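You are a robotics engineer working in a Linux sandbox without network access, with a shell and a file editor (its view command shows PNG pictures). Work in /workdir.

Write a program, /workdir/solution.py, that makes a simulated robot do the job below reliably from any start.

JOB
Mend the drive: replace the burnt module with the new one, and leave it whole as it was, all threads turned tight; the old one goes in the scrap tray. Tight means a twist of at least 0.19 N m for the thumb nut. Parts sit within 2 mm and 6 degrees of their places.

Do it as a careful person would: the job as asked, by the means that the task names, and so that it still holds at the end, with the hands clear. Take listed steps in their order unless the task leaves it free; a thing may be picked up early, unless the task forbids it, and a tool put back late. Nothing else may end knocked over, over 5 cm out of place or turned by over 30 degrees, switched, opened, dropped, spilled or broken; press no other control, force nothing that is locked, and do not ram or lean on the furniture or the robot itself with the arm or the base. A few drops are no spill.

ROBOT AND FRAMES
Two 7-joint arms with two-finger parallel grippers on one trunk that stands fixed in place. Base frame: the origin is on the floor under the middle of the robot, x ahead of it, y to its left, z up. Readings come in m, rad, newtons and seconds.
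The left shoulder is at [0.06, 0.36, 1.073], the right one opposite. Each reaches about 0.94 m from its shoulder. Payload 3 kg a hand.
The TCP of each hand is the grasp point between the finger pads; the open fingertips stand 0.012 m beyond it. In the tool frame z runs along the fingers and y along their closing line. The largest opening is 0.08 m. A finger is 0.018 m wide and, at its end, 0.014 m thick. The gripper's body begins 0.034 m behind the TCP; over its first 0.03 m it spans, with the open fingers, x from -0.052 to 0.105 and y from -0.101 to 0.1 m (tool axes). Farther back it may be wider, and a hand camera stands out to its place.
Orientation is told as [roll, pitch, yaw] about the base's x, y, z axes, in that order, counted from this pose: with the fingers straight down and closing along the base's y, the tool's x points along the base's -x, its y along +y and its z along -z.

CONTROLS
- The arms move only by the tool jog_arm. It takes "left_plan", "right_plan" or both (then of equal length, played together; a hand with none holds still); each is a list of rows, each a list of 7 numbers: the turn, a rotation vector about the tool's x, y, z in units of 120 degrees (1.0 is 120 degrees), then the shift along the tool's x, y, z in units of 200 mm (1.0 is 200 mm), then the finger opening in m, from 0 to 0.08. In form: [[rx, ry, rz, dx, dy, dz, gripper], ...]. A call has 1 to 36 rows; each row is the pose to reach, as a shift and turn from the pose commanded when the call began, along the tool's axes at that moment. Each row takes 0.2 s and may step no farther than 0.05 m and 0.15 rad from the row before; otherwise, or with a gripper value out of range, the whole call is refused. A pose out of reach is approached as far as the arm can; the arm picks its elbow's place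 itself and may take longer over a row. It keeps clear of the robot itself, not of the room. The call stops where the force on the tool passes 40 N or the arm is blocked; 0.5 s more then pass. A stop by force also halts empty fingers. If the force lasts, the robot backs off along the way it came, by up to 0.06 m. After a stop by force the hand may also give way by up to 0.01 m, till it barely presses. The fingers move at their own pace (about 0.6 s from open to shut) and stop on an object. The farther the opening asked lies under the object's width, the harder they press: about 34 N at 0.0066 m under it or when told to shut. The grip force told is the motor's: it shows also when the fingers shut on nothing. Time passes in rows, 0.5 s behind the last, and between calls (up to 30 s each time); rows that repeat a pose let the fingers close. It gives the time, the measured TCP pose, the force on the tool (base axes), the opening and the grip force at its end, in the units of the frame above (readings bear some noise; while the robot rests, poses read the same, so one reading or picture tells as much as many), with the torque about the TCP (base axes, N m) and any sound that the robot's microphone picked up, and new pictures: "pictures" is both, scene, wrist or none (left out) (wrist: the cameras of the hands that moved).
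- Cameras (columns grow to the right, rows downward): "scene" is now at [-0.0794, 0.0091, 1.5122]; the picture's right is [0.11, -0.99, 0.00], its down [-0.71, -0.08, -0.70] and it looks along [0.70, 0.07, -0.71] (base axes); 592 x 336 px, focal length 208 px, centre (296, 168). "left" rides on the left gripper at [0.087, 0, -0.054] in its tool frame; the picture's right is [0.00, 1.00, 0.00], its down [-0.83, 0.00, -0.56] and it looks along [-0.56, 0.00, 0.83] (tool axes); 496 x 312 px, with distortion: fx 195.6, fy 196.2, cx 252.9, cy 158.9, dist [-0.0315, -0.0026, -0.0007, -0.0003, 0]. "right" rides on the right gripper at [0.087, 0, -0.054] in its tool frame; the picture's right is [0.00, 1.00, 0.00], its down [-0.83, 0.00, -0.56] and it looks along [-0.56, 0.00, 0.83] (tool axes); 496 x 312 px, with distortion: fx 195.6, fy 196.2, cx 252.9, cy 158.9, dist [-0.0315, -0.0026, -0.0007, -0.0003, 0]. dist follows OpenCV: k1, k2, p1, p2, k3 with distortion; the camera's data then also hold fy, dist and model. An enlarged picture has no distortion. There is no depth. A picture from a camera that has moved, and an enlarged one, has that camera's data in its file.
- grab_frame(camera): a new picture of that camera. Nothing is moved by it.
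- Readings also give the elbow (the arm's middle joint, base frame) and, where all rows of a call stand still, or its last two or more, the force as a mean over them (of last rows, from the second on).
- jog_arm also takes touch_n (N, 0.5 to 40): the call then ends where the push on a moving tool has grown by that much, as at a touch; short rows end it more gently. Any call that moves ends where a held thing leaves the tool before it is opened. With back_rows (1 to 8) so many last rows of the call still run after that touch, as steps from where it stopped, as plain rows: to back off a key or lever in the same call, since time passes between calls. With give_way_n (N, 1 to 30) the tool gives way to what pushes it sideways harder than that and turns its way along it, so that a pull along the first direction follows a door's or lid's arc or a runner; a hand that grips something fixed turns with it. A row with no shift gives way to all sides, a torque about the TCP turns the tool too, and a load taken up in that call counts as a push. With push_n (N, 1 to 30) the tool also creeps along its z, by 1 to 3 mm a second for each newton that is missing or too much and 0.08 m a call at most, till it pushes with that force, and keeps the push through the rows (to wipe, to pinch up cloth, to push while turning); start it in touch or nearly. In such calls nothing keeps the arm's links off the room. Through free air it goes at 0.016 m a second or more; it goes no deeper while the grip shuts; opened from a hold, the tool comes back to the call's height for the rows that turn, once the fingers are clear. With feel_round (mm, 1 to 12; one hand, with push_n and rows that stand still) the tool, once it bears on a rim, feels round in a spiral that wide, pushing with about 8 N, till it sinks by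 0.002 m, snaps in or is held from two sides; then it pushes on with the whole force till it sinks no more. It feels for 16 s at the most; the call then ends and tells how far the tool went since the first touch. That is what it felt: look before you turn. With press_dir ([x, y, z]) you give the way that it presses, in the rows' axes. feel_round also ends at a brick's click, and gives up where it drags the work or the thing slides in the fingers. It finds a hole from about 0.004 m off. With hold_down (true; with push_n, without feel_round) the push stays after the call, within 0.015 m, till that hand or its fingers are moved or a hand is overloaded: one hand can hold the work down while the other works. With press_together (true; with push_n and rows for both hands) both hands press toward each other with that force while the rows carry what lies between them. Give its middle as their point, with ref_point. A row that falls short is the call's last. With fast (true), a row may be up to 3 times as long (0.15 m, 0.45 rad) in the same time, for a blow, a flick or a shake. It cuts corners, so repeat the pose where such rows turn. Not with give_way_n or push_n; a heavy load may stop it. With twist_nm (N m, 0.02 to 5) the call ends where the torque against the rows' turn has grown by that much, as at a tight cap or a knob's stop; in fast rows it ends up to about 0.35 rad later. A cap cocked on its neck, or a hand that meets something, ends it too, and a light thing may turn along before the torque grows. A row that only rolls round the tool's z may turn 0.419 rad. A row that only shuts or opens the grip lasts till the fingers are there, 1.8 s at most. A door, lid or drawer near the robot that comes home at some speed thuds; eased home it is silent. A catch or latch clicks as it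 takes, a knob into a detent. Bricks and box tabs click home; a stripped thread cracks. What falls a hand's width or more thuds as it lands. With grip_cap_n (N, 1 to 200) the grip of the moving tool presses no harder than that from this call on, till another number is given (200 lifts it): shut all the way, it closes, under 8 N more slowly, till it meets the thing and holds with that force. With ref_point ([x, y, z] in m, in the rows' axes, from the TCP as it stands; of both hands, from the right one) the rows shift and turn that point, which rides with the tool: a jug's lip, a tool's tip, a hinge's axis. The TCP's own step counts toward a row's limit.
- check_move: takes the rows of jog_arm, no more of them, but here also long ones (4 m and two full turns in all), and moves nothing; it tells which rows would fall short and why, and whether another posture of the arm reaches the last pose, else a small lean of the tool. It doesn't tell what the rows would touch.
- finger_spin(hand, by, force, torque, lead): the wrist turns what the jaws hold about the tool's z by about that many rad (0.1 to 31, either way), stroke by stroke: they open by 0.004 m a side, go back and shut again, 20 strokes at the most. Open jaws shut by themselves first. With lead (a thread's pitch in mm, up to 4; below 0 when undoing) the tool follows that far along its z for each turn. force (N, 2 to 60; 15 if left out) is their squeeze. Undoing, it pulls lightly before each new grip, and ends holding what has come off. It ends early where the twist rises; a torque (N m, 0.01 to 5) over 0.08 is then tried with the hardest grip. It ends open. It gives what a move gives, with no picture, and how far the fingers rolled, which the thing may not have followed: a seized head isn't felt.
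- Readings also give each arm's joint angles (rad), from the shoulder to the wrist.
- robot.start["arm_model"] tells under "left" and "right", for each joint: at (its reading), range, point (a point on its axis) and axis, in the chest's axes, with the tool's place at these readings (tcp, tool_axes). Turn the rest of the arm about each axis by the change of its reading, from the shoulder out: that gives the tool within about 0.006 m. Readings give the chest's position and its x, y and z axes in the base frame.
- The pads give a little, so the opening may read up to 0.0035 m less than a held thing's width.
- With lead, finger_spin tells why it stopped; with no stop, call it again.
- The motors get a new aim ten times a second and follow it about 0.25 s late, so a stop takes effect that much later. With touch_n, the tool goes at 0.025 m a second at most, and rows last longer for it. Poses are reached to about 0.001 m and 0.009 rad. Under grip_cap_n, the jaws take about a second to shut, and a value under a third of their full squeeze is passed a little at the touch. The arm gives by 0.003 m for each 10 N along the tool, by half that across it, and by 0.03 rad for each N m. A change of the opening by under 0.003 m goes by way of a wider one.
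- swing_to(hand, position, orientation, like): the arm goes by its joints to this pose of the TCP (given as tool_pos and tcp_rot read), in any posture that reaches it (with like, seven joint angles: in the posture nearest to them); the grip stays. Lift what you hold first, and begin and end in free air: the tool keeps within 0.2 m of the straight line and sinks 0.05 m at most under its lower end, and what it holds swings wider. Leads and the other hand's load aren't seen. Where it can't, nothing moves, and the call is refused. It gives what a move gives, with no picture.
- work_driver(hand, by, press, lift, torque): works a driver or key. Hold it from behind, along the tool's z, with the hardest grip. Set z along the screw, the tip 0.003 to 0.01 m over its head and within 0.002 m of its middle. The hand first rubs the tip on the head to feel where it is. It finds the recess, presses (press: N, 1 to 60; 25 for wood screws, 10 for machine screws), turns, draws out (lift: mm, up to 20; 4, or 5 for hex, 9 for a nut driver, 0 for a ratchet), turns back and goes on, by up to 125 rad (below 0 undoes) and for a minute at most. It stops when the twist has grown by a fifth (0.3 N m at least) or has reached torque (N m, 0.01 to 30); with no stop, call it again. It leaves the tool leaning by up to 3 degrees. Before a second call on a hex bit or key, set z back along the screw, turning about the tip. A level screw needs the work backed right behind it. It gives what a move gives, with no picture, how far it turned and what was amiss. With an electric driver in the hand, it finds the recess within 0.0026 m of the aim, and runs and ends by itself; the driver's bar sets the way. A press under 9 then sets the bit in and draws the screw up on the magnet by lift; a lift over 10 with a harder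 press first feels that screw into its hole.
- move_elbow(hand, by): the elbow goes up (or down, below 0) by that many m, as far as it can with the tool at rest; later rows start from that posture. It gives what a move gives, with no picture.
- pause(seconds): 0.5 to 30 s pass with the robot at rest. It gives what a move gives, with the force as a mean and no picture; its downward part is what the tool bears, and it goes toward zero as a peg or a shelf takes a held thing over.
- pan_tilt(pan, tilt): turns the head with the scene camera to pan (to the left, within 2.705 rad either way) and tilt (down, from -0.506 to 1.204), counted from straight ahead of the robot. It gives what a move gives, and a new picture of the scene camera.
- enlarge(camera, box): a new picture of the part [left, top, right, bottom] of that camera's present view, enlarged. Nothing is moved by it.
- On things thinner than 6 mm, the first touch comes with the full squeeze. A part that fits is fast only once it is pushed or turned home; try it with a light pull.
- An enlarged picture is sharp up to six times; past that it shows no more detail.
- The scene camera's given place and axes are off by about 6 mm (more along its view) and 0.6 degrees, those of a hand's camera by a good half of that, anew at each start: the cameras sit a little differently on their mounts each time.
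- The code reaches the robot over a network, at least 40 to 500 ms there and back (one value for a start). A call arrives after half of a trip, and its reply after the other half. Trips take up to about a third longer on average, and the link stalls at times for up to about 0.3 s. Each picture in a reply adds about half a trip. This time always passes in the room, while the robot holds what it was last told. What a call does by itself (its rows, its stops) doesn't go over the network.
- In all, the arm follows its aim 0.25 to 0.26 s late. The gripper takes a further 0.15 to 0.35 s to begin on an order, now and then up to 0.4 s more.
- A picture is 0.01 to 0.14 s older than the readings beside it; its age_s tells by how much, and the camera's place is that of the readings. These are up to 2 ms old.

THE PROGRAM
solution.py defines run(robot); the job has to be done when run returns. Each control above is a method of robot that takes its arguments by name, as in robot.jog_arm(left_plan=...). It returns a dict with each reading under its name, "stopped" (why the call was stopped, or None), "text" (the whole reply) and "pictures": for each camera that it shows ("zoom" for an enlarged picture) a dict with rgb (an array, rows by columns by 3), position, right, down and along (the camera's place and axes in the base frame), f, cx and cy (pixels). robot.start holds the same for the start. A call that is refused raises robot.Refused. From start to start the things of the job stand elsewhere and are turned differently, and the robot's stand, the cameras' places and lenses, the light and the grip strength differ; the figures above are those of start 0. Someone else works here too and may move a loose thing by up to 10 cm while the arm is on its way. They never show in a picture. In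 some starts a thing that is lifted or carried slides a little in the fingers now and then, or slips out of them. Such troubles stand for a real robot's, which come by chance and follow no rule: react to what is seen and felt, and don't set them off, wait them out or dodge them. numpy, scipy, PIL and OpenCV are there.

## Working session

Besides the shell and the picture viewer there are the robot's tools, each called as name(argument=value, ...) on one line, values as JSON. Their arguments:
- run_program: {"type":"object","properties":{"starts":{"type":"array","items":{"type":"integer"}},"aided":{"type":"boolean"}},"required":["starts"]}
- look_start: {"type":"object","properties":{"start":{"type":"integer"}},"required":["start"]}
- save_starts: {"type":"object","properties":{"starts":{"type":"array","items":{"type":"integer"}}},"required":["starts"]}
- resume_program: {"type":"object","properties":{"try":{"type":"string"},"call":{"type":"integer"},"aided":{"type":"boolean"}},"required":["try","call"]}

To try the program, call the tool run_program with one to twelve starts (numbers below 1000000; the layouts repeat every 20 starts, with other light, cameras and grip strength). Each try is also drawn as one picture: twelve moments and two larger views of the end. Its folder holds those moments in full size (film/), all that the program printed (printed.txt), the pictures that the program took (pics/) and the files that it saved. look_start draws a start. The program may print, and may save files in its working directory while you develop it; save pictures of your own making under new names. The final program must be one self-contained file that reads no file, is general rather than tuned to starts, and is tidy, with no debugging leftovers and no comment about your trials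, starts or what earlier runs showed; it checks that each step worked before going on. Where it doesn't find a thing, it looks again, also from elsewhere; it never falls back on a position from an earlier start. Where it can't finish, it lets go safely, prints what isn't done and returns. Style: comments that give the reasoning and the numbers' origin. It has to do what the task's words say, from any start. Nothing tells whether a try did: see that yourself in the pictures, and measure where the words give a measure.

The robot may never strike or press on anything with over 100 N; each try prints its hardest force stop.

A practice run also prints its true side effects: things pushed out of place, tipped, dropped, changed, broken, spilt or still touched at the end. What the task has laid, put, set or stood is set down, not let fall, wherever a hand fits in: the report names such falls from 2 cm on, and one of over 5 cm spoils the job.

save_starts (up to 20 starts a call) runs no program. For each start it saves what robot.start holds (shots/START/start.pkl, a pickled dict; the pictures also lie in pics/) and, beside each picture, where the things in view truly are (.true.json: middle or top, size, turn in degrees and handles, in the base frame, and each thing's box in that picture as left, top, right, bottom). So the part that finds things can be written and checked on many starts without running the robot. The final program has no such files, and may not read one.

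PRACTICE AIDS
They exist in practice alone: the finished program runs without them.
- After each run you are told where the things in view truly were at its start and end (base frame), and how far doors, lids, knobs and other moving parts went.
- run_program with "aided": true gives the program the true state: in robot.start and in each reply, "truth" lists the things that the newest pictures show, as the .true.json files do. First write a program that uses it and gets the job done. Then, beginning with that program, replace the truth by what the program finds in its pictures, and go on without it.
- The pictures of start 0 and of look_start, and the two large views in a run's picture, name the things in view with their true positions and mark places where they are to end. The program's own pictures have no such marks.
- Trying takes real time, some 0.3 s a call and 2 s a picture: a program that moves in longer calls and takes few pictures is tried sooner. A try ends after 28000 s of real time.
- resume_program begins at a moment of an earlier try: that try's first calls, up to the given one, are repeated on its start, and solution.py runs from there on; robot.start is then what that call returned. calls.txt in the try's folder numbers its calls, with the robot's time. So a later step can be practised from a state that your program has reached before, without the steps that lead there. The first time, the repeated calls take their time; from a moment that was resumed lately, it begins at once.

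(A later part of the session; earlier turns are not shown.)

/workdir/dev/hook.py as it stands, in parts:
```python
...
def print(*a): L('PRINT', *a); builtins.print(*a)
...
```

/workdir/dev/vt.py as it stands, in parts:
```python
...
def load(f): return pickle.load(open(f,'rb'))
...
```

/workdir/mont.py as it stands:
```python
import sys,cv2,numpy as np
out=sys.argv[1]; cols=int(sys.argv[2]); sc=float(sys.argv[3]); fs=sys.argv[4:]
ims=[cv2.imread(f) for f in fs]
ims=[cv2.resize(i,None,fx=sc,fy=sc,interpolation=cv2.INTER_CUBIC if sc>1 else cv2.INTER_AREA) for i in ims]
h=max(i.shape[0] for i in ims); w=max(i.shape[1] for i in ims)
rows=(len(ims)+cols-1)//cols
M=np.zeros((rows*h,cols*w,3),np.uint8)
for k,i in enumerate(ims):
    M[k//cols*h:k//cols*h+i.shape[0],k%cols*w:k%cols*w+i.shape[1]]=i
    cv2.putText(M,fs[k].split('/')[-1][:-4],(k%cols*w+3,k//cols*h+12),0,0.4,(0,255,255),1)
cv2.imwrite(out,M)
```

run_program(starts=[311,312,313,314,315,317,318,319,320,322,324,325])

```text
start 311: the program ran to its end; ended at 709 s after 393 calls; force stops 0; side effects: none; picture: runs/051_start311/film.png
truly, at the start (base frame, m): motor drive middle [0.597, 0.07, 0.787], turned -163.0 degrees; new module middle [0.355, -0.074, 0.755], turned -54.0 degrees; drive heat sink middle [0.597, 0.07, 0.786], turned -163.0 degrees; drive fan middle [0.597, 0.07, 0.805], turned -163.0 degrees; finger guard middle [0.597, 0.07, 0.818], turned -163.0 degrees; thumb nut middle [0.632, 0.081, 0.83], turned -163.0 degrees; thumb nut middle [0.563, 0.059, 0.83], turned -163.0 degrees; scrap tray top [0.561, -0.139, 0.744], turned -13.0 degrees; scrap tray middle [0.561, -0.139, 0.752], turned -13.0 degrees; motor drive leaflet middle [0.832, -0.15, 0.873], turned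 -133.0 degrees; spares plate middle [0.355, -0.074, 0.744], turned -144.0 degrees
truly, at the end (base frame, m): motor drive middle [0.594, 0.072, 0.787], turned -162.0 degrees; new module middle [0.594, 0.072, 0.767], turned -162.0 degrees; drive heat sink middle [0.594, 0.072, 0.786], turned -162.0 degrees; drive fan middle [0.594, 0.072, 0.805], turned -162.0 degrees; finger guard middle [0.594, 0.072, 0.818], turned -162.0 degrees; thumb nut middle [0.628, 0.083, 0.83], turned 37.0 degrees; thumb nut middle [0.56, 0.061, 0.83], turned 135.0 degrees; burnt module middle [0.56, -0.141, 0.751], turned 167.0 degrees; scrap tray top [0.561, -0.139, 0.744], turned -13.0 degrees; spares plate middle [0.355, -0.074, 0.744], turned -144.0 degrees
The drive is mended, both nuts are tight and the burnt module lies in the scrap tray.

start 312: the program ran to its end; ended at 766 s after 444 calls; force stops 0; side effects: none; picture: runs/051_start312/film.png
truly, at the start (base frame, m): motor drive middle [0.743, 0.097, 0.787], turned -120.0 degrees; new module middle [0.44, -0.056, 0.755], turned -47.0 degrees; drive heat sink middle [0.743, 0.097, 0.786], turned -120.0 degrees; drive fan middle [0.743, 0.097, 0.805], turned -120.0 degrees; finger guard middle [0.743, 0.097, 0.818], turned -120.0 degrees; thumb nut middle [0.761, 0.128, 0.83], turned -120.0 degrees; thumb nut middle [0.725, 0.066, 0.83], turned -120.0 degrees; scrap tray top [0.53, -0.191, 0.744], turned -135.0 degrees; scrap tray middle [0.53, -0.191, 0.752], turned -135.0 degrees; spares plate middle [0.44, -0.056, 0.744], turned -137.0 degrees; motor drive leaflet middle [0.807, -0.182, 0.873], turned -134.0 degrees; placer nozzle middle [0.868, 0.301, 0.769], turned -135.0 degrees
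truly, at the end (base frame, m): motor drive middle [0.738, 0.098, 0.787], turned -121.0 degrees; new module middle [0.738, 0.098, 0.767], turned -121.0 degrees; drive heat sink middle [0.738, 0.098, 0.786], turned -121.0 degrees; drive fan middle [0.738, 0.098, 0.805], turned -121.0 degrees; finger guard middle [0.738, 0.098, 0.818], turned -121.0 degrees; thumb nut middle [0.756, 0.129, 0.83], turned 90.0 degrees; thumb nut middle [0.72, 0.067, 0.83], turned -86.0 degrees; burnt module middle [0.533, -0.197, 0.751], turned -150.0 degrees; scrap tray top [0.53, -0.191, 0.744], turned -135.0 degrees; placer nozzle middle [0.868, 0.301, 0.769], turned -135.0 degrees; spares plate middle [0.44, -0.056, 0.744], turned -137.0 degrees; mini reel middle [0.919, 0.214, 0.793], turned -135.0 degrees
The drive is mended, both nuts are tight and the burnt module lies in the scrap tray.

start 313: the program ran to its end; ended at 758 s after 431 calls; force stops 0; side effects: none; picture: runs/051_start313/film.png
truly, at the start (base frame, m): motor drive middle [0.637, 0.193, 0.787], turned -87.0 degrees; new module middle [0.416, -0.018, 0.755], turned -36.0 degrees; drive heat sink middle [0.637, 0.193, 0.786], turned -87.0 degrees; drive fan middle [0.637, 0.193, 0.805], turned -87.0 degrees; finger guard middle [0.637, 0.193, 0.818], turned -87.0 degrees; thumb nut middle [0.635, 0.229, 0.83], turned -87.0 degrees; thumb nut middle [0.639, 0.157, 0.83], turned -87.0 degrees; scrap tray top [0.53, -0.12, 0.744], turned -135.0 degrees; scrap tray middle [0.53, -0.12, 0.752], turned -135.0 degrees; spares plate middle [0.416, -0.018, 0.744], turned -126.0 degrees; motor drive leaflet middle [0.824, -0.078, 0.873], turned -136.0 degrees; placer nozzle middle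 [0.868, 0.371, 0.769], turned -135.0 degrees; placer nozzle middle [0.904, 0.408, 0.769], turned -135.0 degrees; mini reel middle [0.919, 0.285, 0.793], turned -135.0 degrees
truly, at the end (base frame, m): motor drive middle [0.631, 0.193, 0.787], turned -88.0 degrees; drive heat sink middle [0.631, 0.193, 0.786], turned -88.0 degrees; drive fan middle [0.631, 0.193, 0.805], turned -88.0 degrees; finger guard middle [0.631, 0.192, 0.818], turned -88.0 degrees; thumb nut middle [0.63, 0.229, 0.83], turned 140.0 degrees; thumb nut middle [0.632, 0.157, 0.83], turned -28.0 degrees; burnt module middle [0.528, -0.122, 0.751], turned 33.0 degrees; scrap tray top [0.53, -0.12, 0.744], turned -135.0 degrees; spares plate middle [0.416, -0.018, 0.744], turned -126.0 degrees
The drive is mended, both nuts are tight and the burnt module lies in the scrap tray.

start 314: the program ran to its end; ended at 732 s after 445 calls; force stops 0; side effects: none; picture: runs/051_start314/film.png
truly, at the start (base frame, m): motor drive middle [0.765, 0.197, 0.787], turned -125.0 degrees; new module middle [0.482, 0.013, 0.755], turned -54.0 degrees; drive heat sink middle [0.765, 0.197, 0.786], turned -125.0 degrees; drive fan middle [0.765, 0.197, 0.805], turned -125.0 degrees; finger guard middle [0.765, 0.197, 0.818], turned -125.0 degrees; thumb nut middle [0.786, 0.227, 0.83], turned -125.0 degrees; thumb nut middle [0.745, 0.168, 0.83], turned -125.0 degrees; burnt module middle [0.765, 0.197, 0.767], turned -125.0 degrees; scrap tray top [0.677, -0.028, 0.744], turned -63.0 degrees; spares plate middle [0.482, 0.013, 0.744], turned -144.0 degrees; scrap tray middle [0.677, -0.028, 0.752], turned -63.0 degrees; motor drive leaflet middle [0.86, -0.12, 0.873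], turned -136.0 degrees
truly, at the end (base frame, m): motor drive middle [0.758, 0.2, 0.787], turned -125.0 degrees; new module middle [0.759, 0.201, 0.767], turned -125.0 degrees; drive heat sink middle [0.759, 0.2, 0.786], turned -125.0 degrees; drive fan middle [0.758, 0.2, 0.805], turned -125.0 degrees; finger guard middle [0.758, 0.2, 0.818], turned -125.0 degrees; thumb nut middle [0.779, 0.23, 0.83], turned 102.0 degrees; thumb nut middle [0.738, 0.171, 0.83], turned 102.0 degrees; burnt module middle [0.678, -0.027, 0.751], turned -62.0 degrees; scrap tray top [0.677, -0.028, 0.744], turned -63.0 degrees; spares plate middle [0.482, 0.013, 0.744], turned -144.0 degrees; scrap tray middle [0.677, -0.028, 0.752], turned -63.0 degrees
The drive is mended, both nuts are tight and the burnt module lies in the scrap tray.

start 315: the program ran to its end; ended at 742 s after 452 calls; force stops 0; side effects: none; picture: runs/051_start315/film.png
truly, at the start (base frame, m): motor drive middle [0.582, 0.004, 0.787], turned -146.0 degrees; new module middle [0.471, -0.131, 0.755], turned -39.0 degrees; drive heat sink middle [0.582, 0.004, 0.786], turned -146.0 degrees; drive fan middle [0.582, 0.004, 0.805], turned -146.0 degrees; finger guard middle [0.582, 0.004, 0.818], turned -146.0 degrees; thumb nut middle [0.612, 0.024, 0.83], turned -146.0 degrees; thumb nut middle [0.552, -0.016, 0.83], turned -146.0 degrees; scrap tray top [0.55, -0.208, 0.744], turned -111.0 degrees; scrap tray middle [0.55, -0.208, 0.752], turned -111.0 degrees; spares plate middle [0.471, -0.131, 0.744], turned -129.0 degrees; motor drive leaflet middle [0.891, -0.14, 0.873], turned -132.0 degrees; placer nozzle middle [0.903, 0.265, 0.769], turned -135.0 degrees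; placer nozzle middle [0.94, 0.302, 0.769], turned -135.0 degrees; mini reel middle [0.954, 0.179, 0.793], turned -135.0 degrees
truly, at the end (base frame, m): motor drive middle [0.58, 0.008, 0.787], turned -145.0 degrees; new module middle [0.58, 0.008, 0.767], turned -145.0 degrees; drive heat sink middle [0.58, 0.008, 0.786], turned -145.0 degrees; drive fan middle [0.579, 0.008, 0.805], turned -145.0 degrees; finger guard middle [0.579, 0.008, 0.818], turned -145.0 degrees; thumb nut middle [0.609, 0.029, 0.83], turned 75.0 degrees; thumb nut middle [0.55, -0.012, 0.83], turned 81.0 degrees; burnt module middle [0.551, -0.209, 0.751], turned -110.0 degrees; scrap tray top [0.55, -0.208, 0.744], turned -111.0 degrees; spares plate middle [0.471, -0.131, 0.744], turned -129.0 degrees
Trying again, as the fan has slid in the fingers.
The drive is mended, both nuts are tight and the burnt module lies in the scrap tray.

start 317: the program ran to its end; ended at 725 s after 418 calls; force stops 0; side effects: none; picture: runs/051_start317/film.png
truly, at the start (base frame, m): motor drive middle [0.681, 0.119, 0.787], turned -80.0 degrees; new module middle [0.448, -0.036, 0.755], turned -42.0 degrees; drive heat sink middle [0.681, 0.119, 0.786], turned -80.0 degrees; drive fan middle [0.681, 0.119, 0.805], turned -80.0 degrees; finger guard middle [0.681, 0.119, 0.818], turned -80.0 degrees; thumb nut middle [0.675, 0.154, 0.83], turned -80.0 degrees; thumb nut middle [0.687, 0.083, 0.83], turned -80.0 degrees; scrap tray top [0.636, -0.156, 0.744], turned -135.0 degrees; scrap tray middle [0.636, -0.156, 0.752], turned -135.0 degrees; spares plate middle [0.448, -0.036, 0.744], turned -132.0 degrees; motor drive leaflet middle [0.925, -0.021,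 0.873], turned -118.0 degrees
truly, at the end (base frame, m): motor drive middle [0.678, 0.119, 0.787], turned -81.0 degrees; new module middle [0.679, 0.119, 0.767], turned -80.0 degrees; drive heat sink middle [0.679, 0.118, 0.786], turned -81.0 degrees; drive fan middle [0.678, 0.119, 0.805], turned -81.0 degrees; finger guard middle [0.679, 0.119, 0.818], turned -81.0 degrees; thumb nut middle [0.673, 0.154, 0.83], turned 133.0 degrees; thumb nut middle [0.684, 0.083, 0.83], turned -127.0 degrees; burnt module middle [0.637, -0.156, 0.751], turned -120.0 degrees; scrap tray top [0.636, -0.156, 0.744], turned -135.0 degrees; spares plate middle [0.448, -0.036, 0.744], turned -132.0 degrees
The drive is mended, both nuts are tight and the burnt module lies in the scrap tray.

start 318: the program ran to its end; ended at 757 s after 431 calls; force stops 0; side effects: none; picture: runs/051_start318/film.png
truly, at the start (base frame, m): motor drive middle [0.681, 0.115, 0.787], turned -172.0 degrees; new module middle [0.545, 0.027, 0.755], turned -48.0 degrees; drive heat sink middle [0.681, 0.115, 0.786], turned -172.0 degrees; drive fan middle [0.681, 0.115, 0.805], turned -172.0 degrees; finger guard middle [0.681, 0.115, 0.818], turned -172.0 degrees; thumb nut middle [0.717, 0.12, 0.83], turned -172.0 degrees; thumb nut middle [0.645, 0.11, 0.83], turned -172.0 degrees; scrap tray top [0.53, -0.12, 0.744], turned -135.0 degrees; motor drive leaflet middle [0.785, -0.111, 0.873], turned -136.0 degrees; scrap tray middle [0.53, -0.12, 0.752], turned -135.0 degrees; placer nozzle middle [0.868, 0.371, 0.769], turned -135.0 degrees; spares plate middle [0.545, 0.027, 0.744], turned -138.0 degrees; placer nozzle middle [0.904, 0.408, 0.769], turned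 -135.0 degrees; mini reel middle [0.919, 0.285, 0.793], turned -135.0 degrees
truly, at the end (base frame, m): motor drive middle [0.68, 0.114, 0.787], turned -172.0 degrees; new module middle [0.681, 0.114, 0.767], turned -172.0 degrees; drive heat sink middle [0.681, 0.114, 0.786], turned -172.0 degrees; drive fan middle [0.68, 0.114, 0.805], turned -172.0 degrees; finger guard middle [0.68, 0.114, 0.818], turned -172.0 degrees; thumb nut middle [0.716, 0.119, 0.83], turned 135.0 degrees; thumb nut middle [0.645, 0.109, 0.83], turned 144.0 degrees; burnt module middle [0.532, -0.123, 0.751], turned -135.0 degrees; scrap tray top [0.53, -0.12, 0.744], turned -135.0 degrees; spares plate middle [0.545, 0.027, 0.744], turned -138.0 degrees
The drive is mended, both nuts are tight and the burnt module lies in the scrap tray.

start 319: the program ran to its end; ended at 803 s after 436 calls; force stops 0; side effects: none; picture: runs/051_start319/film.png
truly, at the start (base frame, m): motor drive middle [0.774, 0.065, 0.787], turned -161.0 degrees; new module middle [0.467, -0.109, 0.755], turned -41.0 degrees; drive heat sink middle [0.774, 0.065, 0.786], turned -161.0 degrees; drive fan middle [0.774, 0.065, 0.805], turned -161.0 degrees; finger guard middle [0.774, 0.065, 0.818], turned -161.0 degrees; thumb nut middle [0.808, 0.077, 0.83], turned -161.0 degrees; thumb nut middle [0.74, 0.053, 0.83], turned -161.0 degrees; scrap tray top [0.701, -0.124, 0.744], turned 22.0 degrees; scrap tray middle [0.701, -0.124, 0.752], turned 22.0 degrees; motor drive leaflet middle [0.909, -0.206, 0.873], turned -132.0 degrees; spares plate middle [0.467, -0.109, 0.744], turned -131.0 degrees
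truly, at the end (base frame, m): motor drive middle [0.755, 0.076, 0.787], turned -159.0 degrees; new module middle [0.755, 0.076, 0.767], turned -159.0 degrees; drive heat sink middle [0.755, 0.076, 0.786], turned -159.0 degrees; drive fan middle [0.754, 0.076, 0.805], turned -159.0 degrees; finger guard middle [0.754, 0.076, 0.818], turned -159.0 degrees; thumb nut middle [0.788, 0.089, 0.83], turned 41.0 degrees; thumb nut middle [0.721, 0.063, 0.83], turned 100.0 degrees; burnt module middle [0.701, -0.125, 0.751], turned -158.0 degrees; scrap tray top [0.701, -0.124, 0.744], turned 22.0 degrees
The drive is mended, both nuts are tight and the burnt module lies in the scrap tray.

start 320: the program ran to its end; ended at 977 s after 483 calls; force stops 0; side effects: none; picture: runs/051_start320/film.png
truly, at the start (base frame, m): motor drive middle [0.812, 0.095, 0.787], turned -140.0 degrees; new module middle [0.564, -0.011, 0.755], turned -38.0 degrees; drive heat sink middle [0.812, 0.094, 0.786], turned -140.0 degrees; drive fan middle [0.812, 0.094, 0.805], turned -140.0 degrees; finger guard middle [0.812, 0.095, 0.818], turned -140.0 degrees; thumb nut middle [0.84, 0.118, 0.83], turned -140.0 degrees; thumb nut middle [0.785, 0.071, 0.83], turned -140.0 degrees; scrap tray top [0.672, -0.05, 0.744], turned -135.0 degrees; scrap tray middle [0.672, -0.05, 0.752], turned -135.0 degrees; spares plate middle [0.564, -0.011, 0.744], turned -128.0 degrees; motor drive leaflet middle [0.923, -0.061, 0.873], turned -136.0 degrees
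truly, at the end (base frame, m): motor drive middle [0.794, 0.097, 0.787], turned -139.0 degrees; new module middle [0.795, 0.097, 0.767], turned -139.0 degrees; drive heat sink middle [0.795, 0.097, 0.786], turned -139.0 degrees; drive fan middle [0.795, 0.097, 0.805], turned -139.0 degrees; finger guard middle [0.795, 0.097, 0.818], turned -139.0 degrees; thumb nut middle [0.822, 0.121, 0.83], turned 86.0 degrees; thumb nut middle [0.767, 0.074, 0.83], turned 138.0 degrees; burnt module middle [0.672, -0.051, 0.751], turned -135.0 degrees; scrap tray top [0.672, -0.05, 0.744], turned -135.0 degrees; spares plate middle [0.564, -0.011, 0.744], turned -128.0 degrees; scrap tray middle [0.672, -0.05, 0.752], turned -135.0 degrees
The drive is mended, both nuts are tight and the burnt module lies in the scrap tray.

start 322: the program ran to its end; ended at 691 s after 408 calls; force stops 0; side effects: none; picture: runs/051_start322/film.png
truly, at the start (base frame, m): motor drive middle [0.66, 0.194, 0.787], turned -119.0 degrees; new module middle [0.415, 0.03, 0.755], turned -27.0 degrees; drive heat sink middle [0.66, 0.193, 0.786], turned -119.0 degrees; drive fan middle [0.66, 0.193, 0.805], turned -119.0 degrees; finger guard middle [0.66, 0.194, 0.818], turned -119.0 degrees; thumb nut middle [0.677, 0.225, 0.83], turned -119.0 degrees; thumb nut middle [0.643, 0.162, 0.83], turned -119.0 degrees; scrap tray top [0.53, -0.049, 0.744], turned -135.0 degrees; spares plate middle [0.415, 0.03, 0.744], turned -117.0 degrees; scrap tray middle [0.53, -0.049, 0.752], turned -135.0 degrees
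truly, at the end (base frame, m): motor drive middle [0.656, 0.195, 0.787], turned -118.0 degrees; new module middle [0.656, 0.195, 0.767], turned -118.0 degrees; drive heat sink middle [0.656, 0.195, 0.786], turned -118.0 degrees; drive fan middle [0.656, 0.195, 0.805], turned -118.0 degrees; finger guard middle [0.656, 0.195, 0.818], turned -118.0 degrees; thumb nut middle [0.673, 0.227, 0.83], turned 96.0 degrees; thumb nut middle [0.639, 0.164, 0.83], turned -168.0 degrees; burnt module middle [0.531, -0.05, 0.751], turned -135.0 degrees; scrap tray top [0.53, -0.05, 0.744], turned -135.0 degrees; spares plate middle [0.415, 0.03, 0.744], turned -117.0 degrees; scrap tray middle [0.53, -0.05, 0.752], turned -135.0 degrees
The drive is mended, both nuts are tight and the burnt module lies in the scrap tray.

start 324: the program ran to its end; ended at 760 s after 420 calls; force stops 0; side effects: none; picture: runs/051_start324/film.png
truly, at the start (base frame, m): motor drive middle [0.663, 0.245, 0.787], turned -129.0 degrees; new module middle [0.35, 0.107, 0.755], turned -57.0 degrees; drive heat sink middle [0.663, 0.245, 0.786], turned -129.0 degrees; drive fan middle [0.663, 0.245, 0.805], turned -129.0 degrees; finger guard middle [0.663, 0.245, 0.818], turned -129.0 degrees; thumb nut middle [0.686, 0.273, 0.83], turned -129.0 degrees; thumb nut middle [0.64, 0.217, 0.83], turned -129.0 degrees; scrap tray top [0.575, -0.011, 0.744], turned -77.0 degrees; spares plate middle [0.35, 0.107, 0.744], turned -147.0 degrees; motor drive leaflet middle [0.798, -0.049, 0.873], turned -135.0 degrees; scrap tray middle [0.575, -0.011, 0.752], turned -77.0 degrees
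truly, at the end (base frame, m): motor drive middle [0.662, 0.245, 0.787], turned -129.0 degrees; drive heat sink middle [0.662, 0.245, 0.786], turned -129.0 degrees; drive fan middle [0.662, 0.245, 0.805], turned -128.0 degrees; finger guard middle [0.662, 0.245, 0.818], turned -129.0 degrees; thumb nut middle [0.685, 0.273, 0.83], turned 79.0 degrees; thumb nut middle [0.64, 0.217, 0.83], turned -13.0 degrees; burnt module middle [0.576, -0.011, 0.751], turned -78.0 degrees; scrap tray top [0.575, -0.011, 0.744], turned -77.0 degrees; spares plate middle [0.35, 0.107, 0.744], turned -147.0 degrees; scrap tray middle [0.575, -0.011, 0.752], turned -77.0 degrees
The drive is mended, both nuts are tight and the burnt module lies in the scrap tray.

start 325: the program ran to its end; ended at 821 s after 467 calls; force stops 0; side effects: none; picture: runs/051_start325/film.png
truly, at the start (base frame, m): motor drive middle [0.745, 0.137, 0.787], turned -90.0 degrees; new module middle [0.505, -0.022, 0.755], turned -41.0 degrees; drive heat sink middle [0.745, 0.137, 0.786], turned -90.0 degrees; drive fan middle [0.745, 0.137, 0.805], turned -90.0 degrees; finger guard middle [0.745, 0.137, 0.818], turned -90.0 degrees; thumb nut middle [0.745, 0.173, 0.83], turned -90.0 degrees; thumb nut middle [0.745, 0.101, 0.83], turned -90.0 degrees; scrap tray top [0.601, -0.12, 0.744], turned -135.0 degrees; scrap tray middle [0.601, -0.12, 0.752], turned -135.0 degrees; spares plate middle [0.505, -0.022, 0.744], turned -131.0 degrees; motor drive leaflet middle [0.874, -0.086, 0.873], turned -134.0 degrees
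truly, at the end (base frame, m): motor drive middle [0.742, 0.137, 0.787], turned -94.0 degrees; drive heat sink middle [0.741, 0.137, 0.786], turned -94.0 degrees; drive fan middle [0.741, 0.137, 0.805], turned -94.0 degrees; finger guard middle [0.742, 0.137, 0.818], turned -94.0 degrees; thumb nut middle [0.744, 0.173, 0.83], turned 138.0 degrees; thumb nut middle [0.739, 0.101, 0.83], turned 51.0 degrees; burnt module middle [0.603, -0.123, 0.751], turned -120.0 degrees; scrap tray top [0.601, -0.12, 0.744], turned -135.0 degrees; spares plate middle [0.505, -0.022, 0.744], turned -131.0 degrees
Trying again, as the first nut slipped out of the fingers.
The drive is mended, both nuts are tight and the burnt module lies in the scrap tray.
```

```bash
cd /workdir; fs=""; for r in runs/051_*; do f=$(ls $r/pics/*_zoom.png | tail -1); n=${r##*start}; cp $f v/e$n.png; fs="$fs v/e$n.png"; done; python mont.py v/a.png 4 0.8 $fs; cmp solution.py runs/051_start325/solution.py && echo identical
```

```text
identical
```

View /workdir/v/a.png

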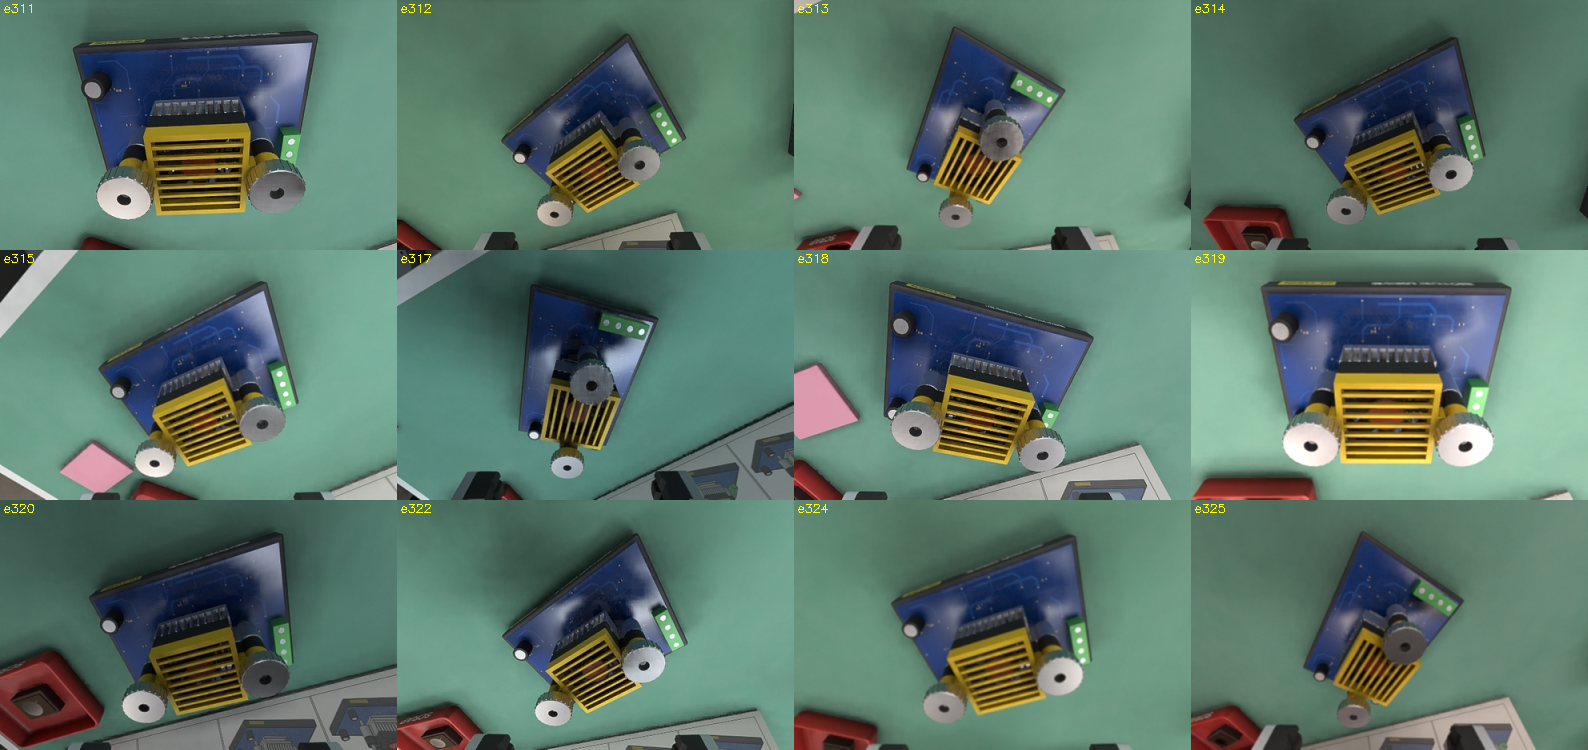

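View /workdir/runs/051_start325/film.png

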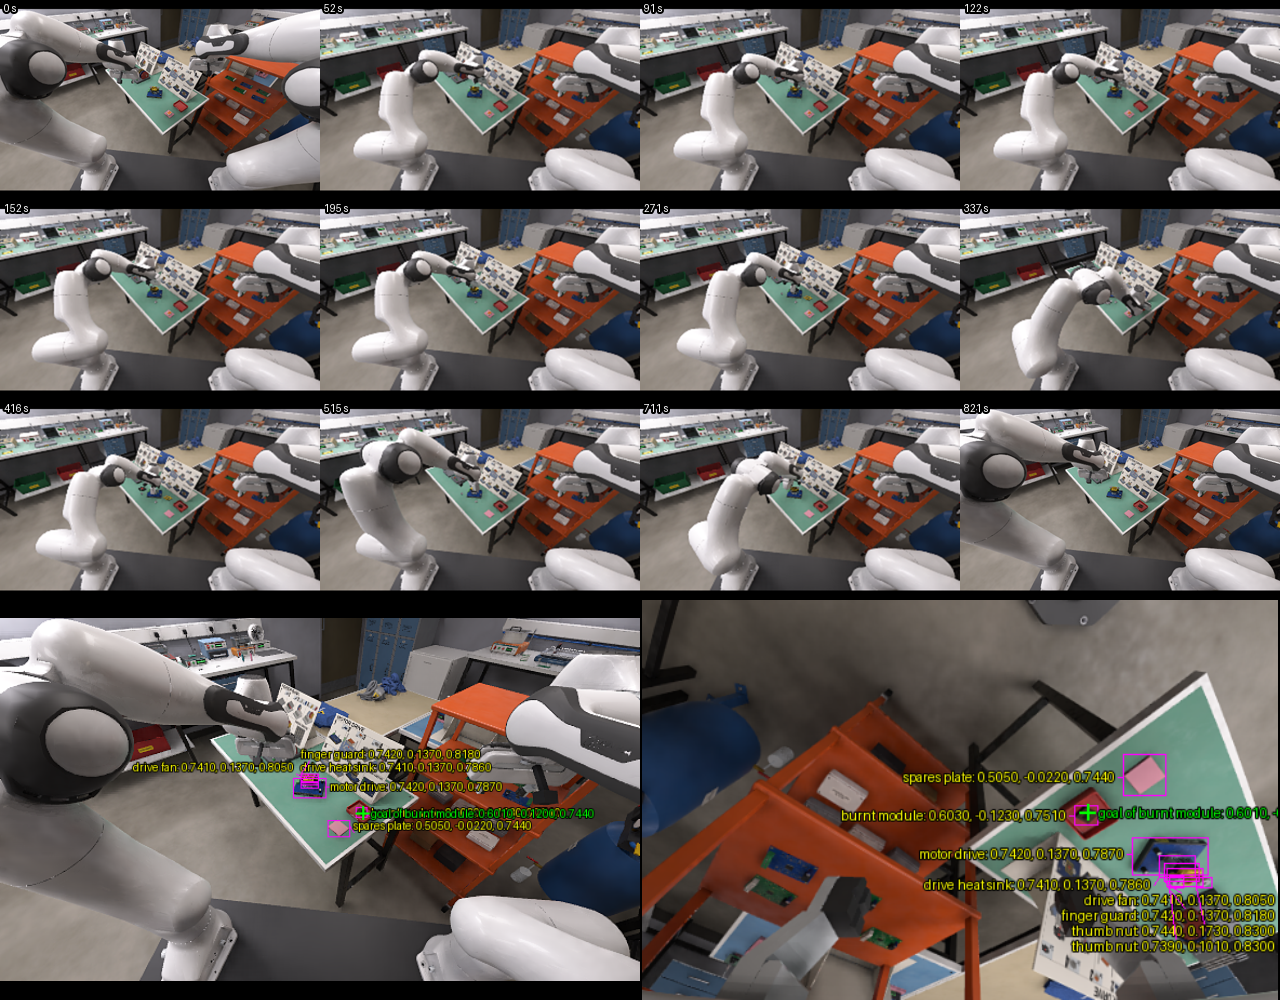

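```bash
cd /workdir; python - <<'E'
import cv2,glob,json,numpy as np
out=[]
for s in (313,324,325):
    best=None
    for f in sorted(glob.glob(f'runs/051_start{s}/pics/*_zoom.png')):
        p=json.load(open(f[:-3]+'json')); im=cv2.imread(f); h=cv2.cvtColor(im,cv2.COLOR_BGR2HSV)
        cu=((h[...,0]>5)&(h[...,0]<17)&(h[...,1]>110)&(h[...,2]>90))[100:260,150:350].mean(); bl=((h[...,0]>100)&(h[...,0]<125)&(h[...,1]>80)).mean()
        ye=((h[...,0]>18)&(h[...,0]<33)&(h[...,1]>120))[60:280,130:370].mean()
        if p['position'][2]>0.92 and bl>0.05 and ye<0.01 and (best is None or cu>best[0]): best=(cu,f)
    print(best); out.append(cv2.imread(best[1]))
cv2.imwrite('v/a.png',np.hstack(out))
E
```

```text
(np.float64(0.0429375), 'runs/051_start313/pics/206_zoom.png')
(np.float64(0.09790625), 'runs/051_start324/pics/205_zoom.png')
(np.float64(0.1155), 'runs/051_start325/pics/225_zoom.png')
```

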